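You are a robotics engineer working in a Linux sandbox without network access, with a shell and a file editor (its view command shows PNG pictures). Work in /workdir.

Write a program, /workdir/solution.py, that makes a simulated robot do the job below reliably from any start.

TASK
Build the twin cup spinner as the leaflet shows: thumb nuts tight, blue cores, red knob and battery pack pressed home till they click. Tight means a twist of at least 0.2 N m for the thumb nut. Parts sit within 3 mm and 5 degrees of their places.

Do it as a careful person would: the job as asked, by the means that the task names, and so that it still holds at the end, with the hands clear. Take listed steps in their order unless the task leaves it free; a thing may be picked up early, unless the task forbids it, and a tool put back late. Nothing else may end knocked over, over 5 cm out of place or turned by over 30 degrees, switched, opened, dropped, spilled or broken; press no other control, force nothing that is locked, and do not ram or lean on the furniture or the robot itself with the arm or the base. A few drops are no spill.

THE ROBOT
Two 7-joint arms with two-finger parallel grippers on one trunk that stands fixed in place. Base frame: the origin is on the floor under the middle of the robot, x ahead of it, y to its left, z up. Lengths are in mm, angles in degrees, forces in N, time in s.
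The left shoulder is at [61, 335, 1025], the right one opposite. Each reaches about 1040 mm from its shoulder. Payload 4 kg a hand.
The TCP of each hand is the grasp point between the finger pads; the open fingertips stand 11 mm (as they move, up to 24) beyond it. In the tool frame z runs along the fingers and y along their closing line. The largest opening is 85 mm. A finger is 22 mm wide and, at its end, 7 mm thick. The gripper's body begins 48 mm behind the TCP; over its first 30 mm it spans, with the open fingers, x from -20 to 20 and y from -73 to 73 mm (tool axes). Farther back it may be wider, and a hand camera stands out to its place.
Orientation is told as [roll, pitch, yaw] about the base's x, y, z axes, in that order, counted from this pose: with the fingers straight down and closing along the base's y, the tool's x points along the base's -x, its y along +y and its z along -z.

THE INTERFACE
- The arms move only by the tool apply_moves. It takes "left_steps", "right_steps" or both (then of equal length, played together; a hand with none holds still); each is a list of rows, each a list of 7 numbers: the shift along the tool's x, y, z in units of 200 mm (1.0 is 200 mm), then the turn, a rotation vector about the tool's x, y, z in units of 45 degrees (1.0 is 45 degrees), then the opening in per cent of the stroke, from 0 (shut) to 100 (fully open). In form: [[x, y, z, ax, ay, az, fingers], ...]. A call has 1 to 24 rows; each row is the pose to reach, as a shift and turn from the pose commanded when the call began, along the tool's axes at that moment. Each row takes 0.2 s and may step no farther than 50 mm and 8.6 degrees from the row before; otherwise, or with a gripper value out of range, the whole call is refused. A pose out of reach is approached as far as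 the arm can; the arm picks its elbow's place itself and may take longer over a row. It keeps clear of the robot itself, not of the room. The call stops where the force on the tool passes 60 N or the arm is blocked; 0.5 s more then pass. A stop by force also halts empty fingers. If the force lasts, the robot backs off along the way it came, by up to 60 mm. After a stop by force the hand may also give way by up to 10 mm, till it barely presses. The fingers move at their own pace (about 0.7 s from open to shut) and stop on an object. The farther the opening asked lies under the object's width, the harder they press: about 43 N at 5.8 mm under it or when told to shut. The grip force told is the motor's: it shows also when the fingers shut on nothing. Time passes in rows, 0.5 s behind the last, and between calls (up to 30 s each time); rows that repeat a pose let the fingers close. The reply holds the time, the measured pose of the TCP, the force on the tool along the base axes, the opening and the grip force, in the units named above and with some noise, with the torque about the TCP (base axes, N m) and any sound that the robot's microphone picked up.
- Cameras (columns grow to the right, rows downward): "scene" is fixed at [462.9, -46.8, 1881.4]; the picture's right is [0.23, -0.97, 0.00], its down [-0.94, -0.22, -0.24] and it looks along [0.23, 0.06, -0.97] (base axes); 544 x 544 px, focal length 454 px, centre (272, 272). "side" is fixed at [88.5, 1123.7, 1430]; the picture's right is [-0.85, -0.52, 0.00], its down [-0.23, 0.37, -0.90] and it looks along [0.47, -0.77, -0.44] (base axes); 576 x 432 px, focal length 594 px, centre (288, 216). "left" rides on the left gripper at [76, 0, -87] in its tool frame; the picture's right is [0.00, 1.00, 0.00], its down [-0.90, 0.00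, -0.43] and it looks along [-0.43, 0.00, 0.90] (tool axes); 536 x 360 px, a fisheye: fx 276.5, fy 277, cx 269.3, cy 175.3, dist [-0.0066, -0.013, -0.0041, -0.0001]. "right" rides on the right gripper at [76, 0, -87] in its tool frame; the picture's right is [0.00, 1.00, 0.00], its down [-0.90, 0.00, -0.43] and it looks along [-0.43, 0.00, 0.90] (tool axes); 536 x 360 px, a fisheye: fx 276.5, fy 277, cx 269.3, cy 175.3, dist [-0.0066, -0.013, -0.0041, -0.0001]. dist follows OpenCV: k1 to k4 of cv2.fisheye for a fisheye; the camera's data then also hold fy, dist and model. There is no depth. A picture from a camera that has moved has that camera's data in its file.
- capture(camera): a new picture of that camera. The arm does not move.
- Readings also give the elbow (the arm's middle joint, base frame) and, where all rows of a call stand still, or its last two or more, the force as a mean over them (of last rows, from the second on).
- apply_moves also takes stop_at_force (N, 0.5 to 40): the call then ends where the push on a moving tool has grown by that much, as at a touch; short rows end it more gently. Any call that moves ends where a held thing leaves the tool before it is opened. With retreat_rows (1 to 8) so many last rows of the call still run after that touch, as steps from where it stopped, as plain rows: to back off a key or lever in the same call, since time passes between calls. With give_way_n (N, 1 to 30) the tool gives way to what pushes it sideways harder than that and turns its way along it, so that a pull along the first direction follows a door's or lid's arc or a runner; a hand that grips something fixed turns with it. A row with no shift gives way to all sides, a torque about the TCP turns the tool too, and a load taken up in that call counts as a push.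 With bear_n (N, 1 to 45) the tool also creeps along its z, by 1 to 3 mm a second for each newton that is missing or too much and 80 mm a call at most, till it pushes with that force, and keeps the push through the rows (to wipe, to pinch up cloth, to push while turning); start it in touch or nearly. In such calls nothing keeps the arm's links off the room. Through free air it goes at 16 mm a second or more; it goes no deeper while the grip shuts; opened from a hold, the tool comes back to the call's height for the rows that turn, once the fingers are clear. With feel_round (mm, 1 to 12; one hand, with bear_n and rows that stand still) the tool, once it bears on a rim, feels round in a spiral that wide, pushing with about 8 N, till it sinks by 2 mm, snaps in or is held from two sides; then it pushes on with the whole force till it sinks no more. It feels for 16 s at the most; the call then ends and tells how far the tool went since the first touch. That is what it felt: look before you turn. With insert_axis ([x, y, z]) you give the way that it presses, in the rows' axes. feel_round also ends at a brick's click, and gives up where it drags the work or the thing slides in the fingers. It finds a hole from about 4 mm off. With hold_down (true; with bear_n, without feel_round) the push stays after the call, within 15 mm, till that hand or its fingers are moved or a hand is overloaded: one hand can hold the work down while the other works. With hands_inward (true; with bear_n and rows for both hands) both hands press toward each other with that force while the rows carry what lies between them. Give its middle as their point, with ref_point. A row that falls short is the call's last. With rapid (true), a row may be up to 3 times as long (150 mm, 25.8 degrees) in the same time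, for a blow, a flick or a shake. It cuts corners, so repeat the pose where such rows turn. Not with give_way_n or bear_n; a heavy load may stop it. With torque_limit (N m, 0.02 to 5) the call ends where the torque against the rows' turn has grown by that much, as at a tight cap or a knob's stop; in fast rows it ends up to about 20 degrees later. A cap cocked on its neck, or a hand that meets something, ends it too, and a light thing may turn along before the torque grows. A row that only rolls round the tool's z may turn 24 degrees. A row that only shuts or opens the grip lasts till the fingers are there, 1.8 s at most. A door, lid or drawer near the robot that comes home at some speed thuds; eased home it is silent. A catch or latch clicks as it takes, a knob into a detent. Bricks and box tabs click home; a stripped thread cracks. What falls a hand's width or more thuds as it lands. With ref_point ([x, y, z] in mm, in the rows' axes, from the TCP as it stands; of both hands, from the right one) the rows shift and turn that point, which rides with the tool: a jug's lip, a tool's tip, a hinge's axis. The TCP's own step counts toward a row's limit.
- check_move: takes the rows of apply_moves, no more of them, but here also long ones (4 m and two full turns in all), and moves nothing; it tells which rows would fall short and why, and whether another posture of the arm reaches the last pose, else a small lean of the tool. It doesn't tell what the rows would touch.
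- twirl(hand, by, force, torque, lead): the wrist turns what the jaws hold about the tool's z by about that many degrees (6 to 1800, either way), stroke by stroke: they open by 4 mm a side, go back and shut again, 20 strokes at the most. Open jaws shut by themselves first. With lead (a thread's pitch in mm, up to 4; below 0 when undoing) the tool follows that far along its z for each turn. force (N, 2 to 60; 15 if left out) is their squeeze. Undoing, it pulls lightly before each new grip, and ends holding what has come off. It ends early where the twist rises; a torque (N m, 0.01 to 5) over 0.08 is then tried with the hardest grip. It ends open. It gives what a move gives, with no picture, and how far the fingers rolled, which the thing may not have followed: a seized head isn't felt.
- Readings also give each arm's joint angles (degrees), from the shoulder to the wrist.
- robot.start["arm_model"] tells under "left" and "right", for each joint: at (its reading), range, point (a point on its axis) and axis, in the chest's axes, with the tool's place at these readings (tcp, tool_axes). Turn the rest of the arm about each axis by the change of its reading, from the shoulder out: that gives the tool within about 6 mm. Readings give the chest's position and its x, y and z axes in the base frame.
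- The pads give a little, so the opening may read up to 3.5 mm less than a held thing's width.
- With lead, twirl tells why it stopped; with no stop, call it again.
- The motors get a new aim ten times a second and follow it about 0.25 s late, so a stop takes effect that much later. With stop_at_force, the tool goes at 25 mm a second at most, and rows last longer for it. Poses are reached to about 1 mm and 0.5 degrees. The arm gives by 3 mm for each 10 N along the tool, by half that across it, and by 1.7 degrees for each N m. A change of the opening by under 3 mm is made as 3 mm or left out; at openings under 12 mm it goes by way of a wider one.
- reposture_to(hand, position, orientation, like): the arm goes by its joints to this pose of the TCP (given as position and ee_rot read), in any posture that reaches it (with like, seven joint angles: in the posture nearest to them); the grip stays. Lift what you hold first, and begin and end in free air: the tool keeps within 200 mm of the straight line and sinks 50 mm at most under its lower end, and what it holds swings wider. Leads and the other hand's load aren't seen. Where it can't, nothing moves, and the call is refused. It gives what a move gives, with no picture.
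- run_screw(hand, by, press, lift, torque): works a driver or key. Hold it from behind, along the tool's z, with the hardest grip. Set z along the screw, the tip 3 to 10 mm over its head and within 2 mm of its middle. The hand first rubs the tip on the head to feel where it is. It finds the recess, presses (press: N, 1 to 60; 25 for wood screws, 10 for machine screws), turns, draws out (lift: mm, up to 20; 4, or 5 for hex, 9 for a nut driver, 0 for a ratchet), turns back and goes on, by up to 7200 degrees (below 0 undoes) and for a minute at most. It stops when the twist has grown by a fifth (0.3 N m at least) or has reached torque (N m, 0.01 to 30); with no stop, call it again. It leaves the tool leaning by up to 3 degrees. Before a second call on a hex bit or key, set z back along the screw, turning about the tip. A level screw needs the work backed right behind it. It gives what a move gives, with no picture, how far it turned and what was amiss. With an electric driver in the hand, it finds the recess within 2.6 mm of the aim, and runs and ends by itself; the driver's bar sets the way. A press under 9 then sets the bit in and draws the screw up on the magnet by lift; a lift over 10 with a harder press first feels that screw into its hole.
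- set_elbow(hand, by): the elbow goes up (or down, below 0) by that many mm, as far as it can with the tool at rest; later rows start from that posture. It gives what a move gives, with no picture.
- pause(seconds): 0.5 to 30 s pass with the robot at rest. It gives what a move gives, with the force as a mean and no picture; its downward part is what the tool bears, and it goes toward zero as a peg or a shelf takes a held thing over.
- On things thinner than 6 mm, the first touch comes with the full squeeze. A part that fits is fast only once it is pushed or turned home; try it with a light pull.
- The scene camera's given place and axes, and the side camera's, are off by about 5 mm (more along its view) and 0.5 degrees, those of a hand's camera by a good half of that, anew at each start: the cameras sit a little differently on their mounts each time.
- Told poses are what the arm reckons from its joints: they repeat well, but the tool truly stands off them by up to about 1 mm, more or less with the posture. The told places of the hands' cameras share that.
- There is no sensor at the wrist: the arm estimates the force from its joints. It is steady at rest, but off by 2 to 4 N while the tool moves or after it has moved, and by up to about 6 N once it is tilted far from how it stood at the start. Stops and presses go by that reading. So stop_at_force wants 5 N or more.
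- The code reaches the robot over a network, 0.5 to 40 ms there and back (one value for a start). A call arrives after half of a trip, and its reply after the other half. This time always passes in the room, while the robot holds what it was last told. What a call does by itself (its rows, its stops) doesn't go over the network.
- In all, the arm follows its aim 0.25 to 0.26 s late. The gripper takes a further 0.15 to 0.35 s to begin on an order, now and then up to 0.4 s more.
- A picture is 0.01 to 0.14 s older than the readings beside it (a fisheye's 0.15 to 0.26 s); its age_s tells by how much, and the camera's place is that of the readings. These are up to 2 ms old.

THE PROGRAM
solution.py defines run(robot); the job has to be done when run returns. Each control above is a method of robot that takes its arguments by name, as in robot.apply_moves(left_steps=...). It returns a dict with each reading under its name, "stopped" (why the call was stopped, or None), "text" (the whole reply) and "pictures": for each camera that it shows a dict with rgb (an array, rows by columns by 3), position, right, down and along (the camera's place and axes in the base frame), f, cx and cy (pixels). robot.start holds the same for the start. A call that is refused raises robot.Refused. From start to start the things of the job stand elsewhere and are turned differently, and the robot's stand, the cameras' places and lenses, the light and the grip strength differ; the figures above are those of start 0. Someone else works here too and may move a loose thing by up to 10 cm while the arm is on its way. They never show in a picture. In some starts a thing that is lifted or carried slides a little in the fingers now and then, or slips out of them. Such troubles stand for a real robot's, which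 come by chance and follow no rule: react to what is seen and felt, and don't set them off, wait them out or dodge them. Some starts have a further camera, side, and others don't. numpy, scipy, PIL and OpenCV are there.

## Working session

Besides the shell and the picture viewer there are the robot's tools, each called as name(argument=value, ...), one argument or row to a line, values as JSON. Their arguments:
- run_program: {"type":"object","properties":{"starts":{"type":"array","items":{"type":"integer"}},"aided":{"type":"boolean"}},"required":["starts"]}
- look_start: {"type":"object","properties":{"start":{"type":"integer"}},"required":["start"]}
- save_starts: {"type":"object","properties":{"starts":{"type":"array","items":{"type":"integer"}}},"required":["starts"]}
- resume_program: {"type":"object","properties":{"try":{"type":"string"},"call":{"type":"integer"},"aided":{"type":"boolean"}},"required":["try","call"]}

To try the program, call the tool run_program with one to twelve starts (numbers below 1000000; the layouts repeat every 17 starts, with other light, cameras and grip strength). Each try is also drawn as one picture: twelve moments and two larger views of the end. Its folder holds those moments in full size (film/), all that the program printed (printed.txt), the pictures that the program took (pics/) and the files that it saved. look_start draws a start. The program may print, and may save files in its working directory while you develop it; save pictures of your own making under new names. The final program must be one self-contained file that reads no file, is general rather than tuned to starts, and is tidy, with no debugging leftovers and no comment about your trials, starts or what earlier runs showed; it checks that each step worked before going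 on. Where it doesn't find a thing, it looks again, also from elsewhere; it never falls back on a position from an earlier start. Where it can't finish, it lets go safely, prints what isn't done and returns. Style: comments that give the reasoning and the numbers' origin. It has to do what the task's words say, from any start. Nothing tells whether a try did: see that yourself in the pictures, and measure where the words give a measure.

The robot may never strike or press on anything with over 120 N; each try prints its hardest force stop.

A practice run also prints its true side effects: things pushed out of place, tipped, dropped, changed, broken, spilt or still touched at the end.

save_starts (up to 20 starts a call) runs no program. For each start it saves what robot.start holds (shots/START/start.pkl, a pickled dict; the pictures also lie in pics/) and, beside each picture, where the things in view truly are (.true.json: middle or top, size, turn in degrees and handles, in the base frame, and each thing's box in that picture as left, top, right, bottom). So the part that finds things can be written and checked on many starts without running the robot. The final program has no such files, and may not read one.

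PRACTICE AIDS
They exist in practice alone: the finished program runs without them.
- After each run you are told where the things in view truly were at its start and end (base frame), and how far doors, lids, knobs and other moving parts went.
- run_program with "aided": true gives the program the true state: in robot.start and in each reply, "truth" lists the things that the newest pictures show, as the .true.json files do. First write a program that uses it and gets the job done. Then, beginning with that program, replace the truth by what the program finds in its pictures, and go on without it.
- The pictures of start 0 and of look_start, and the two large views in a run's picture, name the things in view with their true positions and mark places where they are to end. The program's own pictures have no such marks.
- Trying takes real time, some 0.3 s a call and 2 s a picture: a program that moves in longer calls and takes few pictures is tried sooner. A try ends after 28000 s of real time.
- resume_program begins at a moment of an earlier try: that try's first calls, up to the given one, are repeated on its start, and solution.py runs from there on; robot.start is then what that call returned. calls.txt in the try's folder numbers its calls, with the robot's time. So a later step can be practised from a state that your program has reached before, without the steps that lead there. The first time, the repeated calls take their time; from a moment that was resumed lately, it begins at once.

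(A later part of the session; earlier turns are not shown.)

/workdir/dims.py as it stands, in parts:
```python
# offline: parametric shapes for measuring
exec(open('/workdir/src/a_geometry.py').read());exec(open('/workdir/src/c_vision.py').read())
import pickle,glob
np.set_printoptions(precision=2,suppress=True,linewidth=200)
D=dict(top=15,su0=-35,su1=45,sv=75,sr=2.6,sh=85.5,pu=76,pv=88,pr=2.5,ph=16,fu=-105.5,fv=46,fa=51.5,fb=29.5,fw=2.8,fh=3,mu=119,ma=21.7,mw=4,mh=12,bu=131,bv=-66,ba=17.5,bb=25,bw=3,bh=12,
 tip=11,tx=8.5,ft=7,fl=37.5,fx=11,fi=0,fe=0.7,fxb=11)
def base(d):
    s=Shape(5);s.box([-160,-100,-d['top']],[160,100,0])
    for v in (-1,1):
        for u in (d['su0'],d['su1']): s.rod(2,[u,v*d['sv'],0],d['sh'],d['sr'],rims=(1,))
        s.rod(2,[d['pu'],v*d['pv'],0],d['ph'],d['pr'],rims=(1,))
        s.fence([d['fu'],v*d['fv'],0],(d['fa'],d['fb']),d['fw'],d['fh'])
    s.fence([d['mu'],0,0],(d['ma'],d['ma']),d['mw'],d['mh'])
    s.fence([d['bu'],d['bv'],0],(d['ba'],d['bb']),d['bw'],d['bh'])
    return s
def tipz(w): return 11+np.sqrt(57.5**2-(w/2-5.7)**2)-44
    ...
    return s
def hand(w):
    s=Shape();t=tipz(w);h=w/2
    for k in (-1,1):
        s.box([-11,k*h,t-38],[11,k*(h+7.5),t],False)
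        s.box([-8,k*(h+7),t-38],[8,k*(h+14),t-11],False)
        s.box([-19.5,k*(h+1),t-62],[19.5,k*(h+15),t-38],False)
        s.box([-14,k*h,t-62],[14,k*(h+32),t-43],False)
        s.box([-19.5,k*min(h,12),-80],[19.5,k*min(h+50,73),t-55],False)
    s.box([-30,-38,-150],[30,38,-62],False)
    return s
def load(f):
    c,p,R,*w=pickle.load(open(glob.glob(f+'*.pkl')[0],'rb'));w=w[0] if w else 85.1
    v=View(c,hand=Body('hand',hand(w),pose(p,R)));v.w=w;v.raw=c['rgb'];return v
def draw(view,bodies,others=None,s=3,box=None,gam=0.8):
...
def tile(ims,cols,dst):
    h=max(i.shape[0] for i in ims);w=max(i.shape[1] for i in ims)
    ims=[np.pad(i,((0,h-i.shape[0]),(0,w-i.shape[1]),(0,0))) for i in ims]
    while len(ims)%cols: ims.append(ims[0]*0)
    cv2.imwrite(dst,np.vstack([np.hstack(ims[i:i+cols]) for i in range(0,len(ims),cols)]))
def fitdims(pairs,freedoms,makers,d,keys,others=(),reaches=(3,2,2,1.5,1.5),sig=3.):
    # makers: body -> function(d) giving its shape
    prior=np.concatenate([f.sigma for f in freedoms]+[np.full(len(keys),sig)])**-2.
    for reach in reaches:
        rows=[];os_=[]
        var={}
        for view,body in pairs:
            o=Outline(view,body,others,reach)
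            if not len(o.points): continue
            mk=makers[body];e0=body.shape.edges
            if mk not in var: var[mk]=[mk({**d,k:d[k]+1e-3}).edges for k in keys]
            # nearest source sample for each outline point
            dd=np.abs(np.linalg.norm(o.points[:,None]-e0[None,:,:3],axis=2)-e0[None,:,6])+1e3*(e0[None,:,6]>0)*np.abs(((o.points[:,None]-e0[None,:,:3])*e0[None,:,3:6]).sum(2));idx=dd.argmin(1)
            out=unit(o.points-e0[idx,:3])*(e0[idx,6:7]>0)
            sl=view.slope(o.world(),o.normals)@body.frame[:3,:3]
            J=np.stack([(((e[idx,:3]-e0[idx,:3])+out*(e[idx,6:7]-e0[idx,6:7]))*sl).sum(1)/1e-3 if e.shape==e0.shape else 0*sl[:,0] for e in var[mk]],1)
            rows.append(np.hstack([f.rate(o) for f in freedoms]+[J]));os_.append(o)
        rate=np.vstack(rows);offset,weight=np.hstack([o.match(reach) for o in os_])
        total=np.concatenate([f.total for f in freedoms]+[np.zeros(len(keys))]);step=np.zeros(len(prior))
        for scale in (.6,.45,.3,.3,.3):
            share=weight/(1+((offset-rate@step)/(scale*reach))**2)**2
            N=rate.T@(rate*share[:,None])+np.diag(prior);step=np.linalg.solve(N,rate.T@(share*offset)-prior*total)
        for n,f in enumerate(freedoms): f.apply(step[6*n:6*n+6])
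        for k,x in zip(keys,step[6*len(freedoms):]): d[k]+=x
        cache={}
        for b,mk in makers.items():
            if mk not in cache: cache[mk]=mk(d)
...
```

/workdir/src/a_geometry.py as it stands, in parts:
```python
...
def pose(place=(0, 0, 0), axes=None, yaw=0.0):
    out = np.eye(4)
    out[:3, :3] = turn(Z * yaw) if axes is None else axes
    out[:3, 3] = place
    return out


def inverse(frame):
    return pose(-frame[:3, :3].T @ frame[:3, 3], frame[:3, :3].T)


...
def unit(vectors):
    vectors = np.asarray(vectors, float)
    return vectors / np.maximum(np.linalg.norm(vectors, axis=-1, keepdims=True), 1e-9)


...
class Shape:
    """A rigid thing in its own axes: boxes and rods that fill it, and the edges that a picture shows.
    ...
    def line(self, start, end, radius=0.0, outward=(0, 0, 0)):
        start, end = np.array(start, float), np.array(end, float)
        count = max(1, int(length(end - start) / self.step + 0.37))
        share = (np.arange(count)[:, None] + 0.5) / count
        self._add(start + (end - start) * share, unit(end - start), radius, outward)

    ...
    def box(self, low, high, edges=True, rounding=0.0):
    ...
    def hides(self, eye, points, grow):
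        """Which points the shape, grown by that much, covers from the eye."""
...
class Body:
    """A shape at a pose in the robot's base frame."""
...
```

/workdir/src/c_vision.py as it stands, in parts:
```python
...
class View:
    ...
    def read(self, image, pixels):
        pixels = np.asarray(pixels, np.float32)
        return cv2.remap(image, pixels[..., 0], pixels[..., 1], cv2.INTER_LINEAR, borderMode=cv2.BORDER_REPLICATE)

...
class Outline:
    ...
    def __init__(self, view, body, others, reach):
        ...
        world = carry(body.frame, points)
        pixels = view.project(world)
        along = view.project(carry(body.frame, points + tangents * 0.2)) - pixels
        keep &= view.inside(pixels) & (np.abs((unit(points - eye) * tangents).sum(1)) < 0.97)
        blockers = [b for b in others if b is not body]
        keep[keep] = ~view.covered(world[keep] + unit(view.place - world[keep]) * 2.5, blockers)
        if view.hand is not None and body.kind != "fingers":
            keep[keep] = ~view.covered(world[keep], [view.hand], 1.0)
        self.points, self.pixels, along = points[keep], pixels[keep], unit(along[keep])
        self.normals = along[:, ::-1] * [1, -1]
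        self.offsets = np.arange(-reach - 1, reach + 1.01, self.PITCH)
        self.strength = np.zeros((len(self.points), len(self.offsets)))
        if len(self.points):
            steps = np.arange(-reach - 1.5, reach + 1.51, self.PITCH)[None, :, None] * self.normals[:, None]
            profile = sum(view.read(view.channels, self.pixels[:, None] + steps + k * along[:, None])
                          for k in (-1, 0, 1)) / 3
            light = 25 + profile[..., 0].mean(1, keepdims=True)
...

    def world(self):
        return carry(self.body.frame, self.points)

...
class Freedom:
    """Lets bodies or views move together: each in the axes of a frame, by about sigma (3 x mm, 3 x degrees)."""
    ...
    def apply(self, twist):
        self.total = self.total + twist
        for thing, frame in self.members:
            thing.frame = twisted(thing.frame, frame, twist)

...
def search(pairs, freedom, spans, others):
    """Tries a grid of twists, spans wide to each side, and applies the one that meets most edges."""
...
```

View /workdir/start0/pics/000_scene.png

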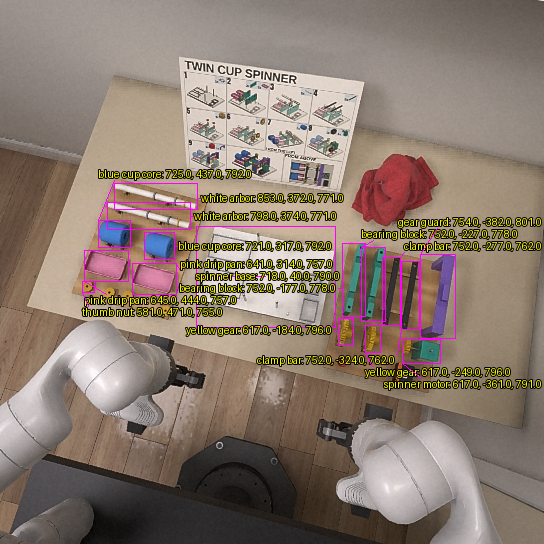

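```bash
cd /workdir && ls ex e6 pics runs runs/00[34]*/ | head -120; cat dump.py sheet.py crop.py
```

```text
e6:
01_cal.png
02_cal.png
03_cal.png
04_cal.png
05_cal.png
06_cal.png
07_g100.png
08_g70.png
09_g40.png
10_g15.png
11_g0.png
12_base.png
13_base.png
14_base.png
15_cal.png
16_cal.png
17_cal.png
18_cal.png
19_cal.png
20_cal.png
21_g100.png
22_g70.png
23_g40.png
24_g15.png
25_g0.png
26_base.png
27_base.png
28_base.png
29_block.png
30_blockside.png
31_guard.png
32_guardside.png
33_motor.png
34_motorside.png
35_gearside.png
36_arbor.png
37_core.png
38_pan.png
39_nut.png
40_hand.png
41_hand.png

ex:
01_base.png
02_basem.png
03_basem.png
04_basem.png
05_base.png
06_block.png
07_block.png
08_bar.png
09_guard.png
10_guard.png
11_gear.png
12_gear.png
13_gear.png
14_motor.png
15_motor.png
16_motor.png
17_knob.png
18_knob.png
19_bat.png
20_base.png
21_basep.png
22_base.png
23_pan.png
24_nut.png
25_nut.png
26_core.png
27_core.png
28_core.png
29_arbor.png
30_arbor.png
31_arbor.png

pics:

runs:
002_start2
003_start0
004_start0
005_start0
006_start0
007_start0
007_start1
007_start2
007_start3
007_start4
007_start5
007_start6
007_start7
007_start8

runs/003_start0/:
calls.txt
film
film.png
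pics
printed.txt
solution.py

runs/004_start0/:
calls.txt
film
film.png
pics
printed.txt
solution.py
import pickle,glob,cv2,os,sys
os.makedirs(sys.argv[2],exist_ok=True)
for f in sorted(glob.glob(sys.argv[1]+'/*.pkl')):
    c=pickle.load(open(f,'rb'))[0];cv2.imwrite(sys.argv[2]+'/'+os.path.basename(f)[:-3]+'png',c['rgb'][:,:,::-1])
import sys,cv2,numpy as np
def sheet(files,dst,cols=2,s=1.5,box=None):
    ims=[]
    for f in files:
        im=cv2.imread(f)
        if box: im=im[box[1]:box[3],box[0]:box[2]]
        im=cv2.resize(im,None,fx=s,fy=s,interpolation=cv2.INTER_CUBIC)
        cv2.putText(im,f.split('/')[-1],(5,18),0,0.6,(0,255,255),2);ims.append(im)
    h=max(i.shape[0] for i in ims);w=max(i.shape[1] for i in ims)
    ims=[np.pad(i,((0,h-i.shape[0]),(0,w-i.shape[1]),(0,0))) for i in ims]
    while len(ims)%cols: ims.append(ims[0]*0)
    cv2.imwrite(dst,np.vstack([np.hstack(ims[i:i+cols]) for i in range(0,len(ims),cols)]))
if __name__=='__main__':
    a=sys.argv;sheet(a[4:],a[1],int(a[2]),float(a[3]))
import sys,cv2
def crop(src,dst,x0,y0,x1,y1,s):
    im=cv2.imread(src)[y0:y1,x0:x1]
    cv2.imwrite(dst,cv2.resize(im,None,fx=s,fy=s,interpolation=cv2.INTER_CUBIC))
if __name__=='__main__':
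    a=sys.argv
    crop(a[1],a[2],*map(int,a[3:7]),float(a[7]))
```

```bash
cd /workdir && ls runs/003_start0/pics runs/004_start0/pics | head -40; python3 sheet.py v/a.png 2 1.6 e6/12_base.png e6/13_base.png e6/14_base.png e6/27_base.png
```

```text
runs/003_start0/pics:
000_left.json
000_left.png
000_right.json
000_right.png
000_scene.json
000_scene.png
000_side.json
000_side.png
002_left.json
002_left.png
004_left.json
004_left.png
007_left.json
007_left.png
009_left.json
009_left.png
011_left.json
011_left.png
014_left.json
014_left.png
016_left.json
016_left.png
018_left.json
018_left.png
020_left.json
020_left.png
023_left.json
023_left.png
025_left.json
025_left.png
027_left.json
027_left.png
029_left.json
029_left.png

runs/004_start0/pics:
000_left.json
000_left.png
000_right.json
```

View /workdir/v/a.png

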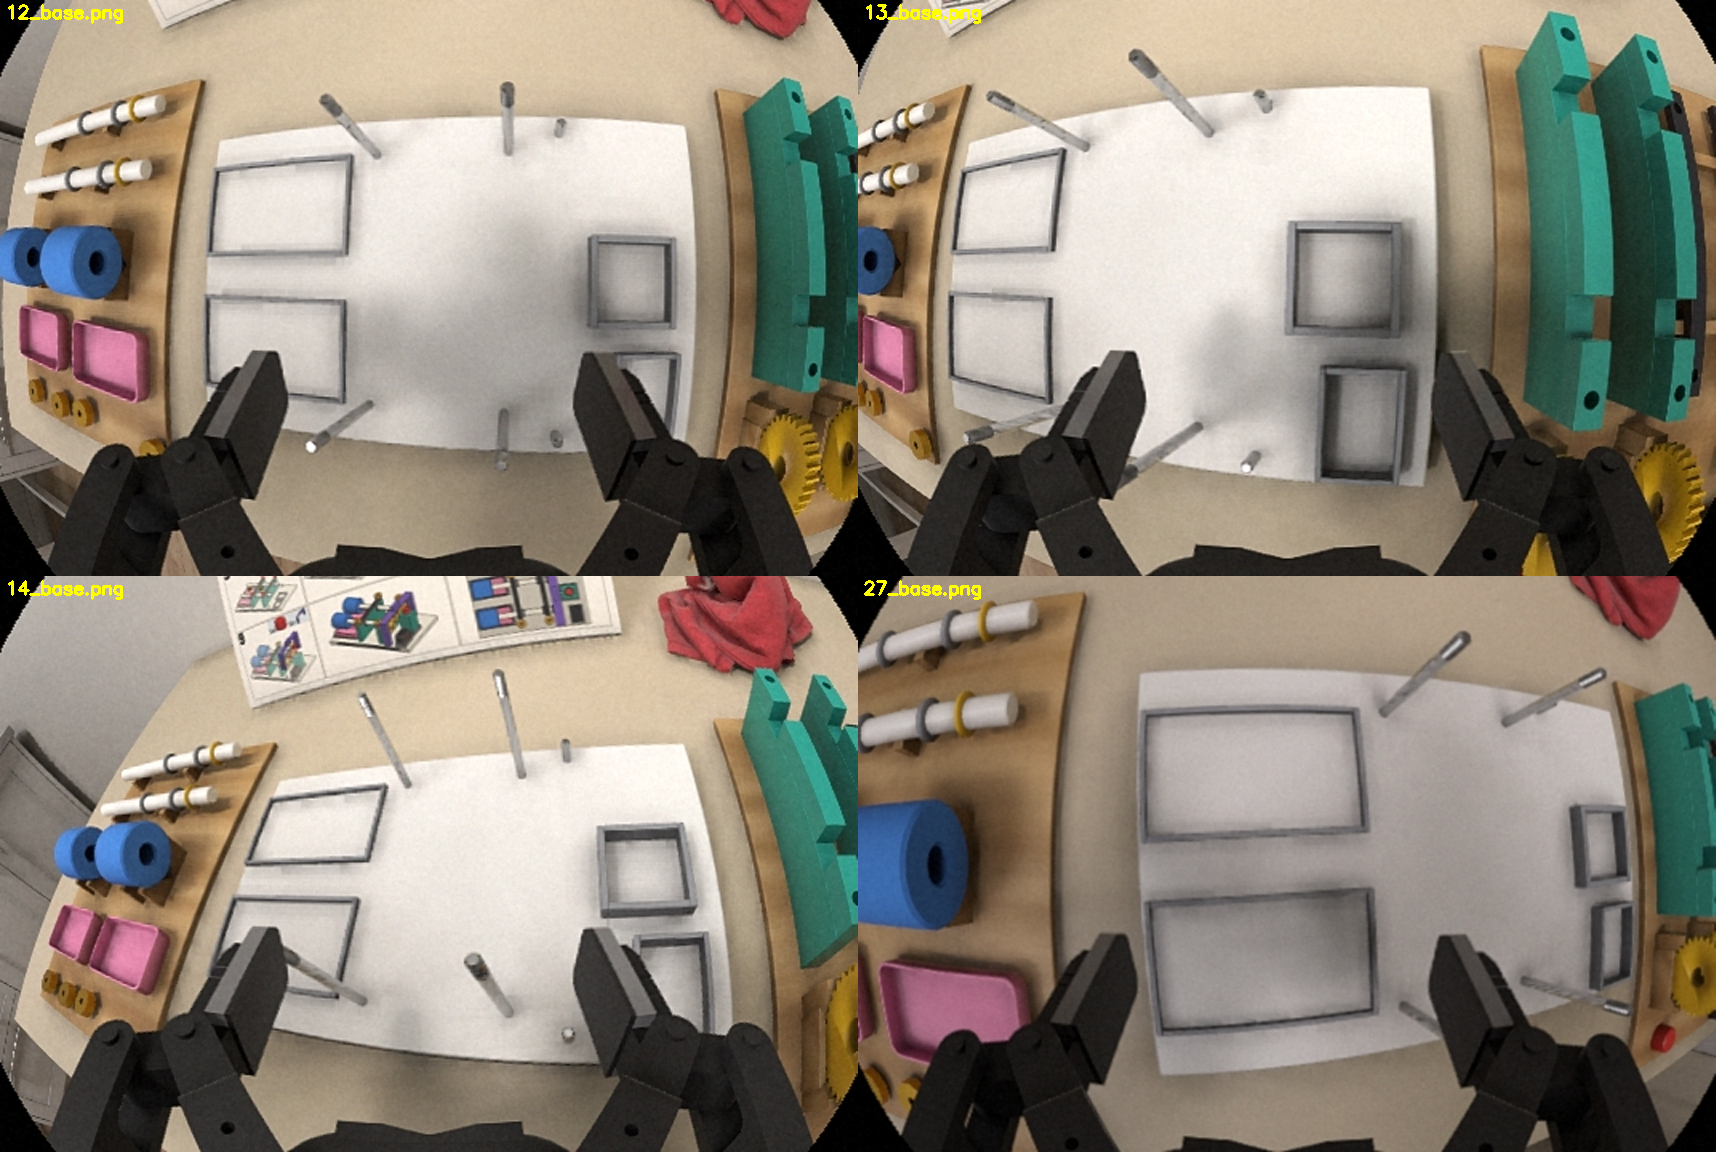

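```bash
cd /workdir && python3 - <<'E'
s=open('dims.py').read()
s=s.replace("    prior=np.concatenate([f.sigma for f in freedoms]+[np.full(len(keys),sig)])**-2.\n","    prior=np.concatenate([f.sigma for f in freedoms]+[np.array([sig.get(k,3.) if isinstance(sig,dict) else sig for k in keys])])**-2.;d0=dict(d)\n")
s=s.replace("[np.zeros(len(keys))]);step","[np.array([d[k]-d0[k] for k in keys])]);step")
s=s.replace("s=Shape(5);s.box([-160,-100,-d['top']],[160,100,0])","s=Shape(5);s.box([-d['L'],-d['W'],-d['top']],[d['L'],d['W'],0],False)\n    c=np.array([[d['L'],d['W'],0],[-d['L'],d['W'],0],[-d['L'],-d['W'],0],[d['L'],-d['W'],0]])\n    for a,b in zip(c,np.roll(c,1,0)): s.line(a,b)")
s=s.replace("D=dict(top=15,","D=dict(L=160,W=100,top=12,")
open('dims.py','w').write(s)
E
cat > m1.py <<'E'
from dims import *
import sys
d=dict(D);d.update(su0=-35.5,su1=45,sv=76,sr=2.85,pv=89,pr=2.9,fh=4,mu=117,bu=128,bv=-67.5,sh=86)
groups={'r':[f'runs/006_start0/{i:02d}' for i in (1,2,3,5,6,12,13,14)]+[f'runs/005_start0/{i:02d}' for i in (1,2,3)]+['runs/007_start0/07','runs/007_start0/08'],
 'l':[f'runs/006_start0/{i:02d}' for i in (15,16,17,19,20,26,27,28)]+[f'runs/005_start0/{i:02d}' for i in (20,21,22)]+['runs/007_start0/03','runs/007_start0/04']}
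B0=pose([718,40,754],yaw=-89);pairs=[];fr=[];makers={};allb=[];mounts={};V={}
M={'r':[.5,-.3,-2.2],'l':[2.3,-2.9,.5]}
for h,fs in groups.items():
    vs=[load(f) for f in fs];V[h]=vs;bs=[Body('base',base(d),B0) for v in vs];allb+=bs
    m=Freedom([3,3,3,.5,.5,.5],vs,[v.frame for v in vs]);mounts[h]=m;m.apply(np.array(M[h]+[0,0,0.]))
    fr.append(m)
    for v,b in zip(vs,bs):
        own=Freedom([.5,.5,.5,.07,.07,.07],[b],[v.hand.frame]);fr.append(own)
        search([(v,b)],own,[4,4,4,0,0,0],[])
        pairs+=[(v,b)];makers[b]=base
shared=Freedom([5,5,5,.01,.01,2],allb,[B0]*len(allb));fr.append(shared)
keys=[k for k in list(D)[:list(D).index('tip')] if k!='top']
fitdims(pairs,fr,makers,d,keys,reaches=(4,3,3,2,2,2,1.5,1.5,1.5),sig=dict(L=.3,W=.3))
for f in fr: print(f.total)
pickle.dump((d,{h:inverse(V[h][0].told)@V[h][0].frame for h in V}),open('m1.pkl','wb'))
tile([draw(pairs[i][0],[pairs[i][1]],[],1.8) for i in (6,7,19,23)],2,'v/a.png')
E
time python3 m1.py
```

```text
L=159.35(0.17) W=99.26(0.11) su0=-35.21(0.09) su1=45.15(0.09) sv=76.32(0.09) sr=2.82(0.02) sh=82.97(0.14) pu=75.70(0.12) pv=88.40(0.13) pr=2.84(0.06) ph=16.13(0.19) fu=-104.47(0.13) fv=45.23(0.05) fa=50.67(0.07) fb=28.61(0.04) fw=3.67(0.03) fh=0.24(0.06) mu=116.40(0.14) ma=21.82(0.05) mw=3.77(0.06) mh=11.21(0.09) bu=126.40(0.15) bv=-67.19(0.09) ba=16.81(0.05) bb=24.81(0.06) bw=2.76(0.06) bh=11.31(0.11)
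support [0.81 0.82 0.78 0.8  0.75 0.82 0.8  0.8  0.83 0.76 0.8  0.84 0.77 0.81 0.77 0.76 0.76 0.73 0.78 0.74 0.75 0.79 0.72 0.69 0.81 0.77]
[ 0.66 -0.66 -1.43  0.03 -0.2  -0.34]
[-0.27 -0.63  0.47  0.04 -0.02 -0.03]
[ 0.5  -0.26  0.21  0.03  0.04 -0.03]
[-0.1   0.22  0.39 -0.02  0.03  0.14]
[-0.43 -0.12 -0.61  0.01 -0.04 -0.06]
[-0.14  0.05 -0.23 -0.01 -0.02  0.01]
[-0.4   0.34  0.12 -0.01 -0.02  0.  ]
[-0.19  0.06 -0.3   0.04 -0.03 -0.03]
[-0.47 -0.76  0.02  0.07 -0.04  0.02]
[-0.86  0.27 -0.38 -0.01 -0.06  0.03]
[ 0.17  0.63 -0.09 -0.01  0.03  0.05]
[ 0.3   0.07  0.13 -0.04  0.04  0.12]
[ 0.54 -0.33  1.01 -0.09  0.05  0.04]
[ 1.32  0.43 -0.71  0.01  0.06 -0.26]
[ 1.85 -2.25  1.43 -0.11  0.   -0.19]
[-0.29  0.52  0.23 -0.01 -0.05 -0.02]
[-0.13  0.2  -0.32 -0.02 -0.03  0.02]
[ 0.25 -0.33 -0.2  -0.06 -0.02 -0.  ]
[-0.23  0.28 -0.05  0.01 -0.01  0.05]
[-0.26 -0.07  0.54  0.02  0.05  0.02]
[ 0.21  0.55 -0.28 -0.03  0.01 -0.06]
[ 0.19  1.09 -0.3   0.02 -0.03 -0.03]
[-0.59  0.44  0.03  0.01 -0.04 -0.  ]
[ 0.35 -0.53  0.4  -0.    0.04  0.02]
[-0.1  -1.01 -0.2  -0.    0.01  0.01]
[ 0.17 -0.22 -0.18  0.01  0.09 -0.01]
[ 0.09 -0.91  0.7   0.06 -0.   -0.02]
[ 0.32 -0.07 -0.43  0.   -0.01  0.03]
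[-0.43  0.78  2.26 -0.01  0.01  0.27]
real	0m26.144s
user	0m27.564s
sys	0m1.755s
```

View /workdir/v/a.png

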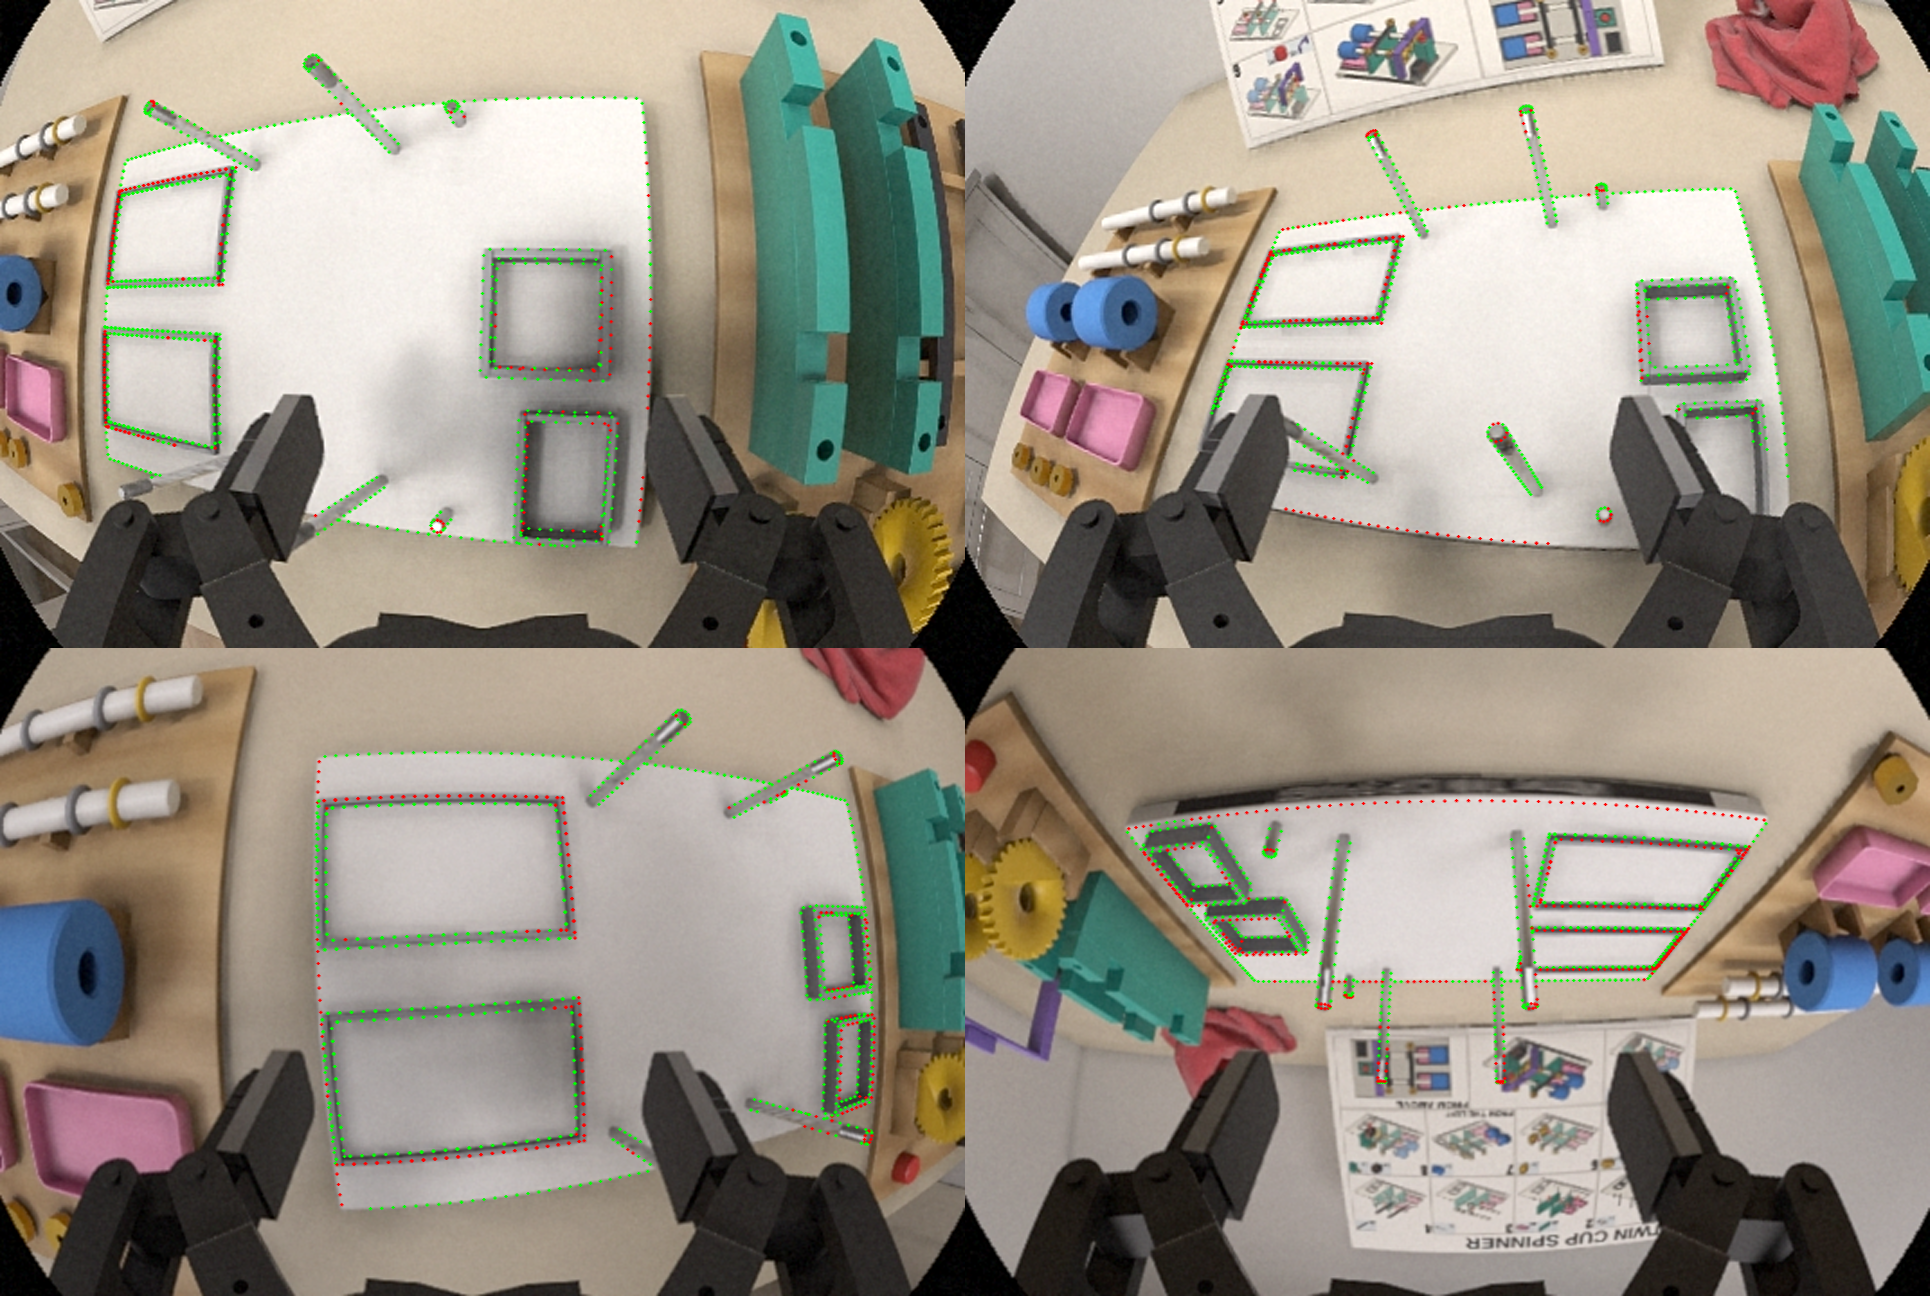

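```bash
cd /workdir && python3 - <<'E'
s=open('src/c_vision.py').read()
s=s.replace("""        self.points, self.pixels, along = points[keep]""","""        keep[keep] = ~self._crowded(body.shape, eye, points[keep], tangents[keep], view.focal[0])
        self.points, self.pixels, along = points[keep]""")
s=s.replace("""    def world(self):
""","""    @staticmethod
    def _crowded(shape, eye, points, tangents, focal):
        \"\"\"Creases within 4 pixels of the body's border: the border's stronger edge would be taken for them.\"\"\"
        rays = unit(points - eye)
        across = unit(np.cross(tangents, rays)) * np.linalg.norm(points - eye, axis=1, keepdims=True) / focal
        tests = np.vstack([points + 25 * rays + k * across for k in (-0.5, 0.5, -4, 4)])
        within = shape.hides(eye, tests, 0.0).reshape(4, -1)
        return within[:2].all(0) & ~within[2:].all(0)

    def world(self):
""")
open('src/c_vision.py','w').write(s)
s=open('dims.py').read()
a=s.index("def base(d):");b=s.index("    for v in (-1,1):\n        for u in")
s=s[:a]+"""def plate(d):
    s=Shape(5);s.box([-d['L'],-d['W'],-d['top']],[d['L'],d['W'],0],False)
    c=np.array([[d['L'],d['W'],0],[-d['L'],d['W'],0],[-d['L'],-d['W'],0],[d['L'],-d['W'],0]])
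    for a,b in zip(c,np.roll(c,1,0)): s.line(a,b)
    return s
def base(d):
    s=Shape(4)
"""+s[b:]
open('dims.py','w').write(s)
s=open('m1.py').read()
s=s.replace("own=Freedom([.5,.5,.5,.07,.07,.07],[b],[v.hand.frame])","p=Body('plate',plate(d),B0);allb.append(p);makers[p]=plate\n        own=Freedom([.5,.5,.5,.07,.07,.07],[b,p],[v.hand.frame]*2)").replace("pairs+=[(v,b)]","pairs+=[(v,b),(v,p)]").replace("[draw(pairs[i][0],[pairs[i][1]],[],1.8) for i in (6,7,19,23)]","[draw(pairs[2*i][0],[pairs[2*i][1],pairs[2*i+1][1]],None,2.4,(60,20,480,330)) for i in (7,19)]").replace("for f in fr: print(f.total)","print([m.total for m in mounts.values()],shared.total,np.std([f.total for f in fr if f.sigma[0]==.5],axis=0))").replace("754]","753]")
open('m1.py','w').write(s)
E
time python3 m1.py
```

```text
L=159.36(0.17) W=99.18(0.11) su0=-35.15(0.09) su1=45.20(0.09) sv=76.32(0.09) sr=2.82(0.02) sh=82.97(0.14) pu=75.76(0.12) pv=88.36(0.12) pr=2.86(0.05) ph=16.09(0.20) fu=-104.30(0.13) fv=45.20(0.05) fa=50.69(0.07) fb=28.71(0.04) fw=3.50(0.04) fh=2.86(0.09) mu=116.48(0.14) ma=21.77(0.05) mw=3.83(0.07) mh=11.15(0.11) bu=126.53(0.15) bv=-67.12(0.09) ba=16.67(0.07) bb=24.75(0.07) bw=2.96(0.08) bh=11.00(0.16)
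support [0.82 0.82 0.8  0.83 0.85 0.66 0.8  0.77 0.83 0.83 0.81 0.87 0.84 0.74 0.84 0.77 0.84 0.82 0.83 0.7  0.82 0.77 0.82 0.83 0.8  0.72 0.8  0.79 0.82 0.75 0.86 0.6  0.81 0.68 0.81 0.64 0.8  0.79 0.79
 0.75 0.83 0.66 0.82 0.77 0.83 0.63 0.82 0.48 0.81 0.82 0.81 0.65]
[array([ 0.65, -0.79, -1.48,  0.  , -0.19, -0.32]), array([ 1.85, -2.36,  1.46, -0.14,  0.01, -0.17])] [-0.49  0.78  3.28 -0.01  0.    0.26] [0.43 0.49 0.38 0.03 0.04 0.07]
real	0m24.854s
user	0m26.322s
sys	0m1.723s
```

View /workdir/v/a.png

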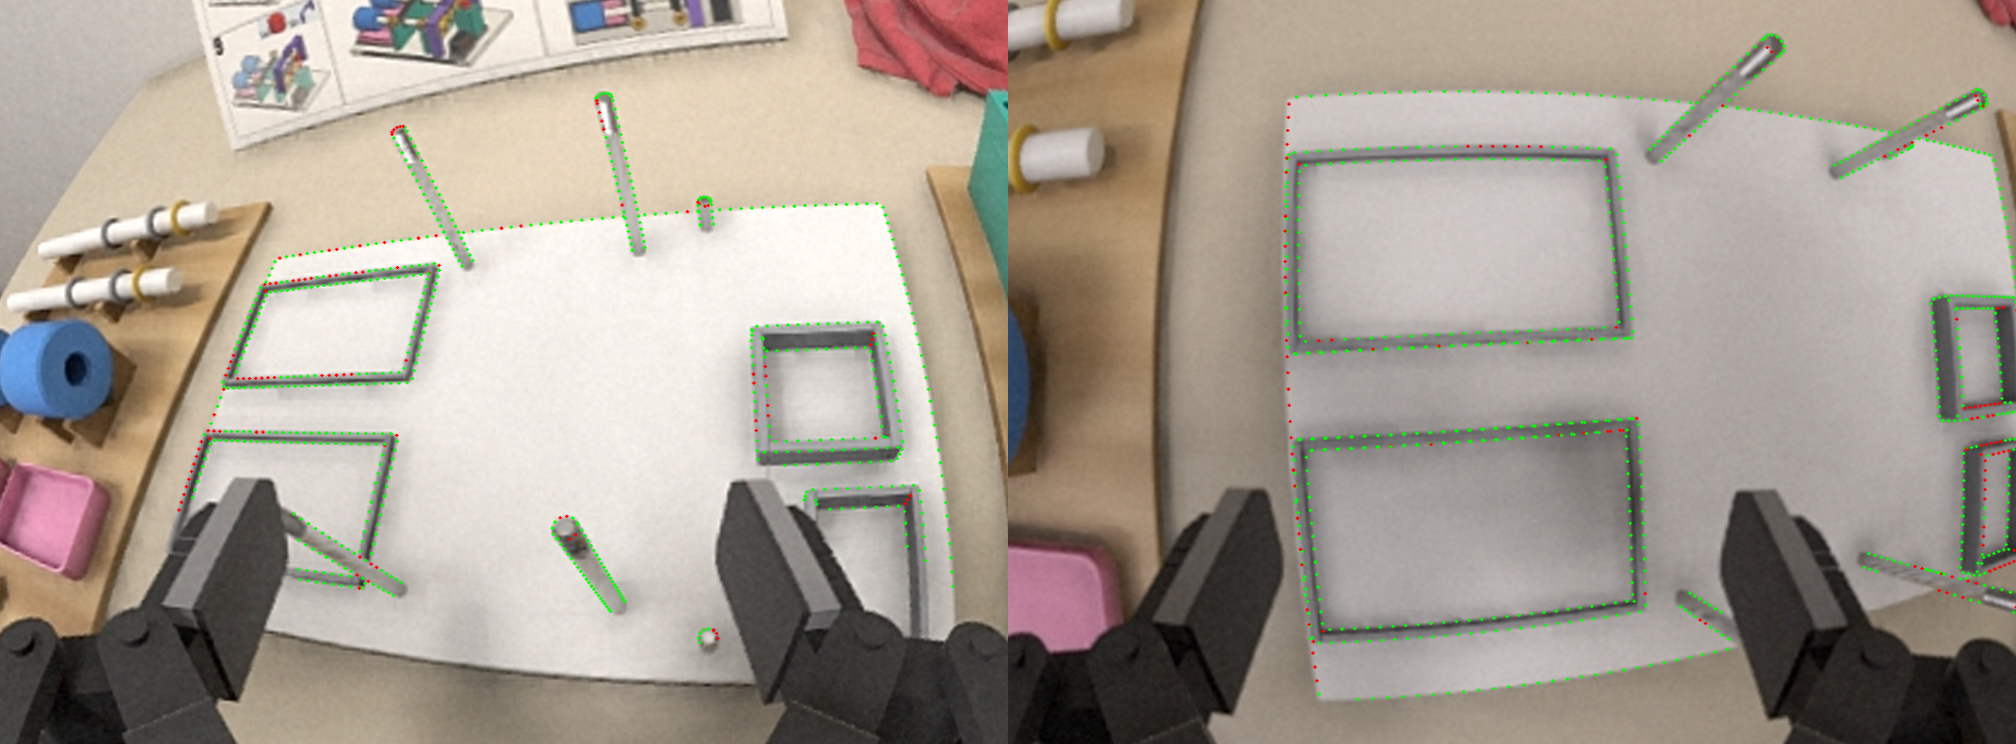

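```bash
cd /workdir && cat > m2.py <<'E'
from dims import *
d,M=pickle.load(open('m1.pkl','rb'))
def fingers(d,w=85.1):
    s=Shape(1.5);t=tipz(w)-11+d['tip'];h=w/2
    s.box([0,0,-60],[1,1,-59],False)
    for k in (-1,1):
        s.line([-d['fxb'],k*(h+d['fi']),t-6],[-d['fxb'],k*(h+d['fi']),t-33])
        s.line([-6,k*(h+d['fi2']),t],[6,k*(h+d['fi2']),t])
        s.line([d['tx'],k*(h+1.5),t],[d['tx'],k*(h+6),t])
        s.line([11,k*(h+d['ft']),t-5],[11,k*(h+d['ft']),t-12])
    return s
d.update(fi2=0)
for hh,ids in (('r',(7,8,9,10)),('l',(21,22,23,24))):
  ims=[]
  for i in ids:
    v=load(f'runs/006_start0/{i:02d}');v.frame=v.told@M[hh];print(v.w)
    b=Body('fingers',fingers(d,v.w),v.hand.frame)
    ims.append(draw(v,[b],[],4,(100,190,440,340),gam=.45))
  if hh=='r': A=ims
tile([A[0],A[2],ims[0],ims[3]],1,'v/a.png')
E
python3 m2.py
```

```text
85.1
59.3
34.6
13.3
85.1
59.3
34.6
12.5
```

View /workdir/v/a.png

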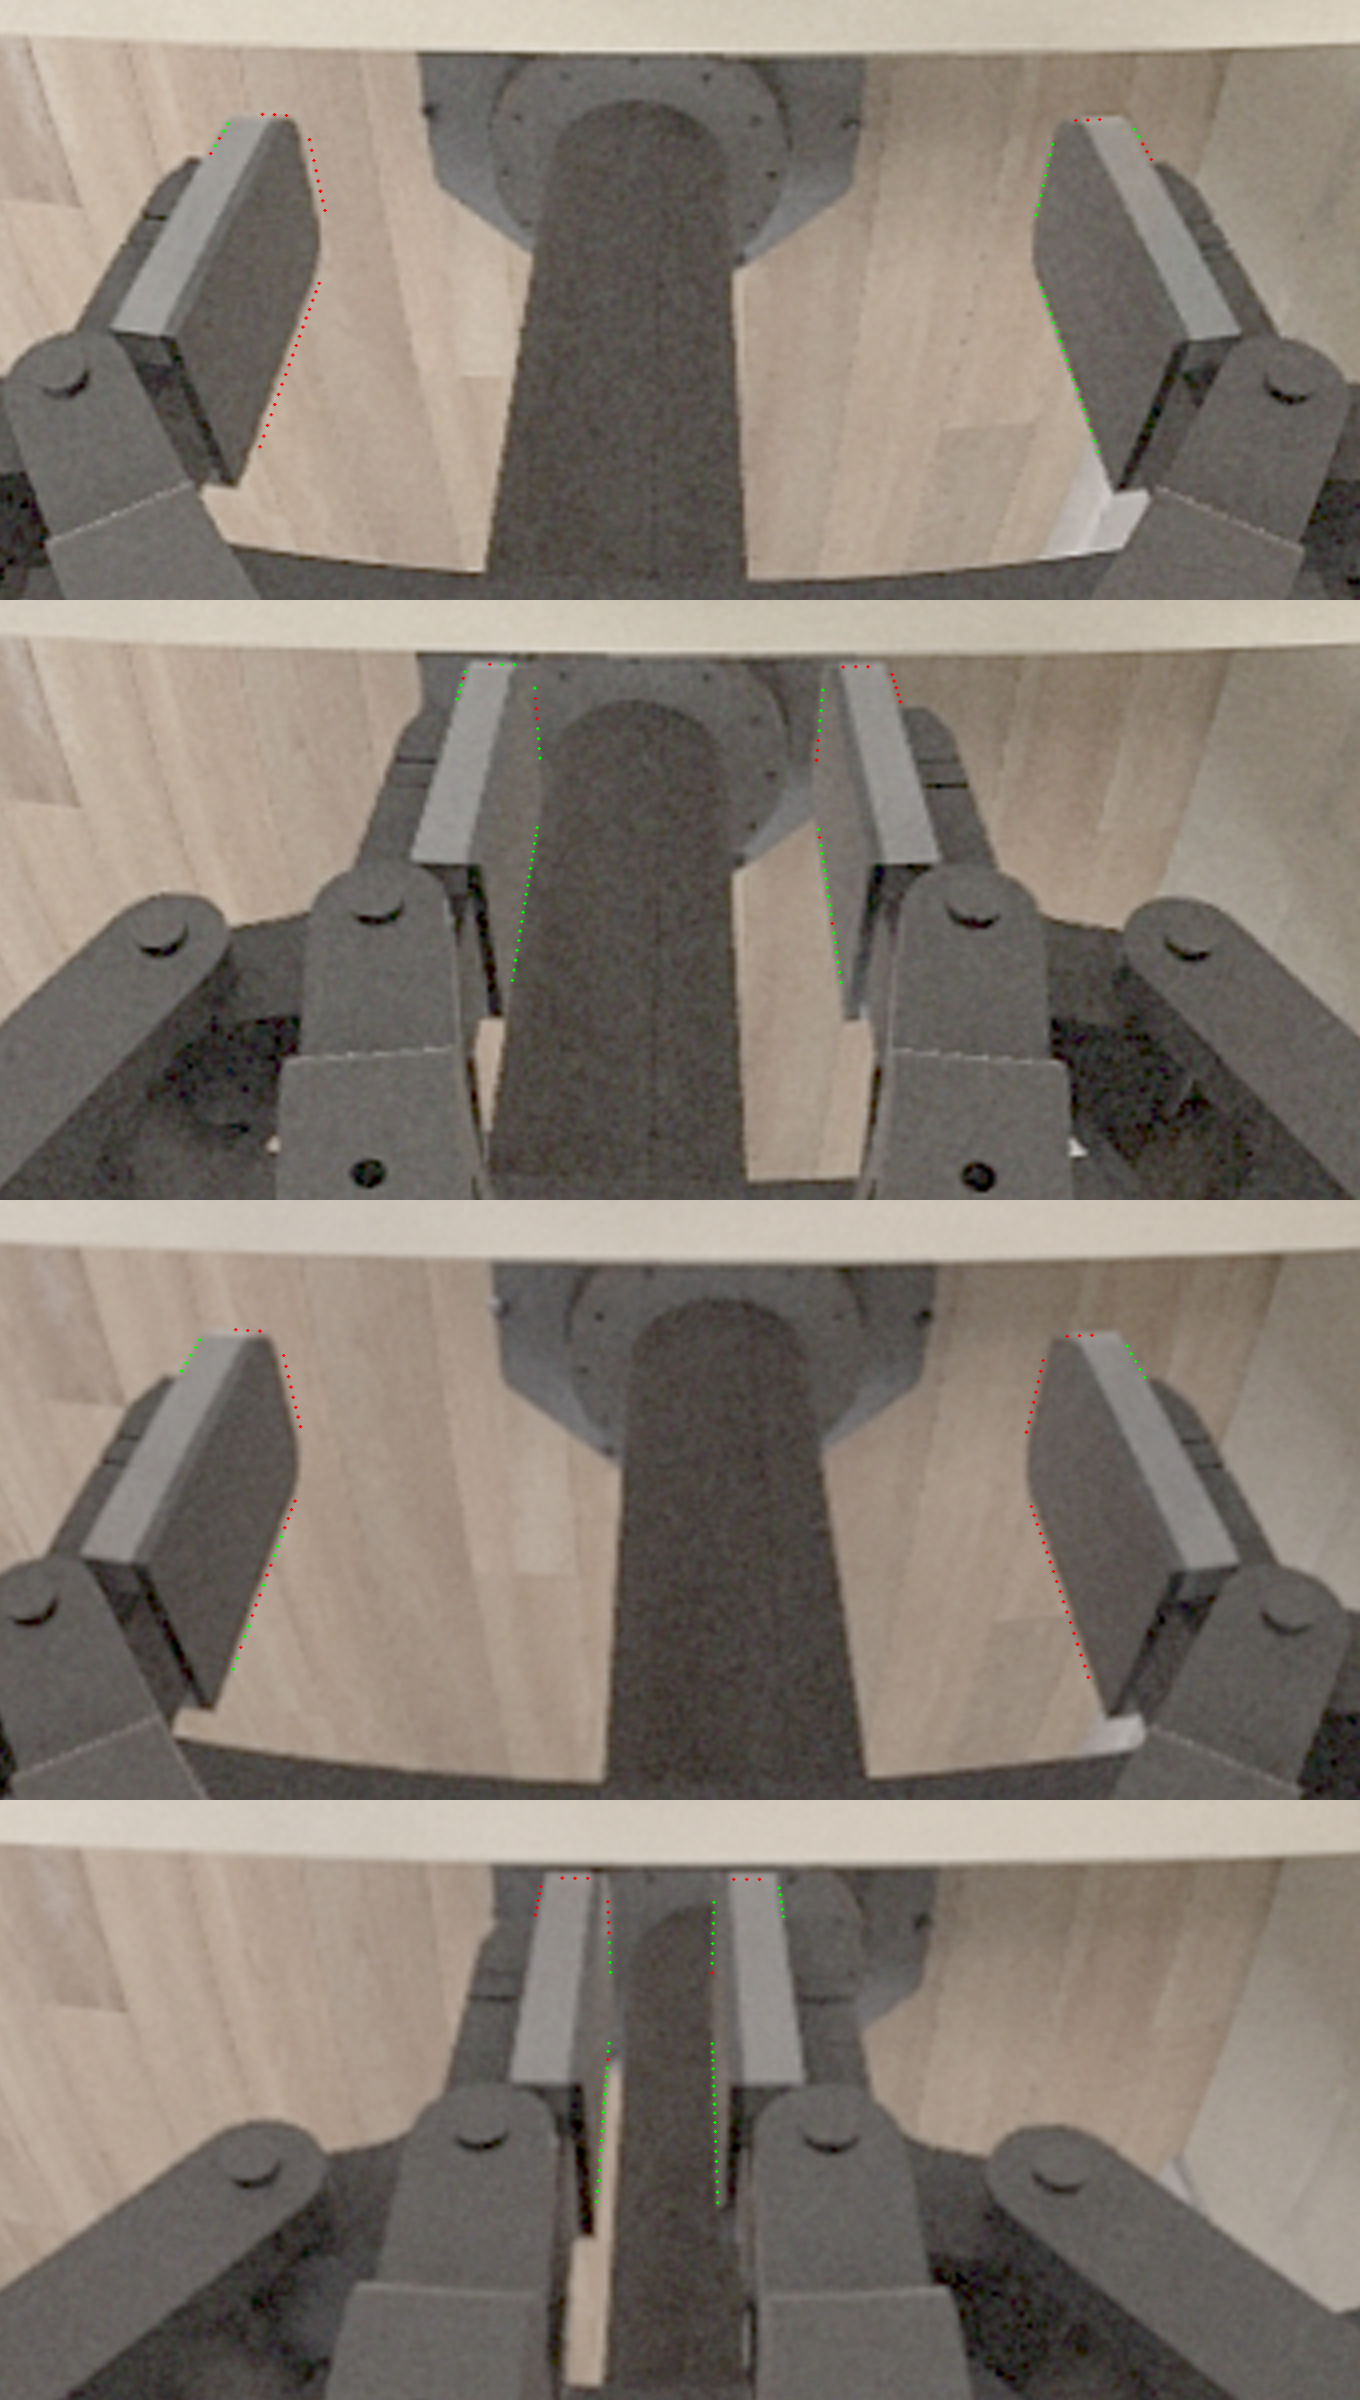

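```bash
cd /workdir && python3 - <<'E'
s=open('dims.py').read()
a=s.index("def fingers(");b=s.index("def hand(")
s=s[:a]+"""def fingers(d,w=85.1):
    s=Shape(1.5);t=tipz(w);h=w/2+d['fi']
    s.box([0,0,-60],[1,1,-59],False)
    for k in (-1,1):
        s.line([-11,k*h,t-6],[-11,k*h,t-33])
        s.line([-6,k*h,t],[6,k*h,t])
        s.line([d['tx'],k*(h+1.5),t],[d['tx'],k*(h+6),t])
        s.line([11,k*(h+d['ft']),t-4],[11,k*(h+d['ft']),t-10])
        s.line([11,k*(h+1.5),t-d['fl']],[11,k*(h+6),t-d['fl']])
    return s
"""+s[b:]
open('dims.py','w').write(s)
s=open('m1.py').read()
s=s.replace("shared=Freedom","""for h in V:
    for v in V[h]:
        f=Body('fingers',fingers(d),v.hand.frame);makers[f]=fingers;pairs.append((v,f))
shared=Freedom""").replace("if k!='top']","if k!='top']+['tx','ft','fl','fi']").replace("M={'r':[.5,-.3,-2.2],'l':[2.3,-2.9,.5]}","M={'r':[ 0.65, -0.79, -1.48,  0.  , -0.19, -0.32],'l':[ 1.85, -2.36,  1.46, -0.14,  0.01, -0.17]}").replace("M[h]+[0,0,0.]","M[h]").replace("753]","756]").replace("reaches=(4,3,3,2,2,2,1.5,1.5,1.5)","reaches=(3,3,2,2,2,1.5,1.5,1.5,1.5)").replace("L=.3,W=.3","L=3,W=3,fi=.2")
open('m1.py','w').write(s)
E
python3 m1.py; python3 sheet.py v/a.png 3 1.2 ex/06_block.png ex/07_block.png ex/08_bar.png ex/09_guard.png ex/10_guard.png e6/29_block.png e6/30_blockside.png e6/31_guard.png e6/32_guardside.png
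```

```text
L=158.54(0.22) W=98.62(0.14) su0=-35.01(0.09) su1=45.00(0.10) sv=75.99(0.11) sr=2.81(0.02) sh=82.52(0.16) pu=75.42(0.14) pv=87.97(0.14) pr=2.85(0.05) ph=15.93(0.20) fu=-103.84(0.16) fv=44.99(0.07) fa=50.45(0.08) fb=28.57(0.05) fw=3.50(0.04) fh=2.79(0.09) mu=115.94(0.17) ma=21.64(0.06) mw=3.86(0.07) mh=11.02(0.11) bu=125.94(0.19) bv=-66.84(0.11) ba=16.57(0.07) bb=24.61(0.07) bw=2.98(0.07) bh=10.88(0.15) tx=8.40(0.11) ft=6.51(0.09) fl=37.46(0.14) fi=0.17(0.08)
support [0.82 0.81 0.8  0.8  0.85 0.67 0.8  0.73 0.83 0.81 0.81 0.87 0.84 0.72 0.84 0.77 0.84 0.83 0.83 0.67 0.82 0.74 0.82 0.85 0.8  0.69 0.8  0.8  0.83 0.71 0.86 0.6  0.81 0.65 0.82 0.66 0.8  0.79 0.79
 0.77 0.83 0.66 0.82 0.78 0.83 0.6  0.82 0.48 0.81 0.83 0.81 0.63 0.91 0.61 0.2  0.7  0.43 0.77 0.79 0.63 0.23 0.2  0.26 0.61 0.46 0.84 0.67 0.86 0.69 0.8  0.65 0.58 0.21 0.81 0.88 0.77 0.8  0.86]
[array([ 0.91, -0.7 , -0.51,  0.01, -0.21, -0.27]), array([ 1.58, -2.47,  2.42, -0.16,  0.02, -0.11])] [-0.36  0.6   0.47 -0.01  0.    0.21] [0.44 0.44 0.35 0.03 0.04 0.07]
```

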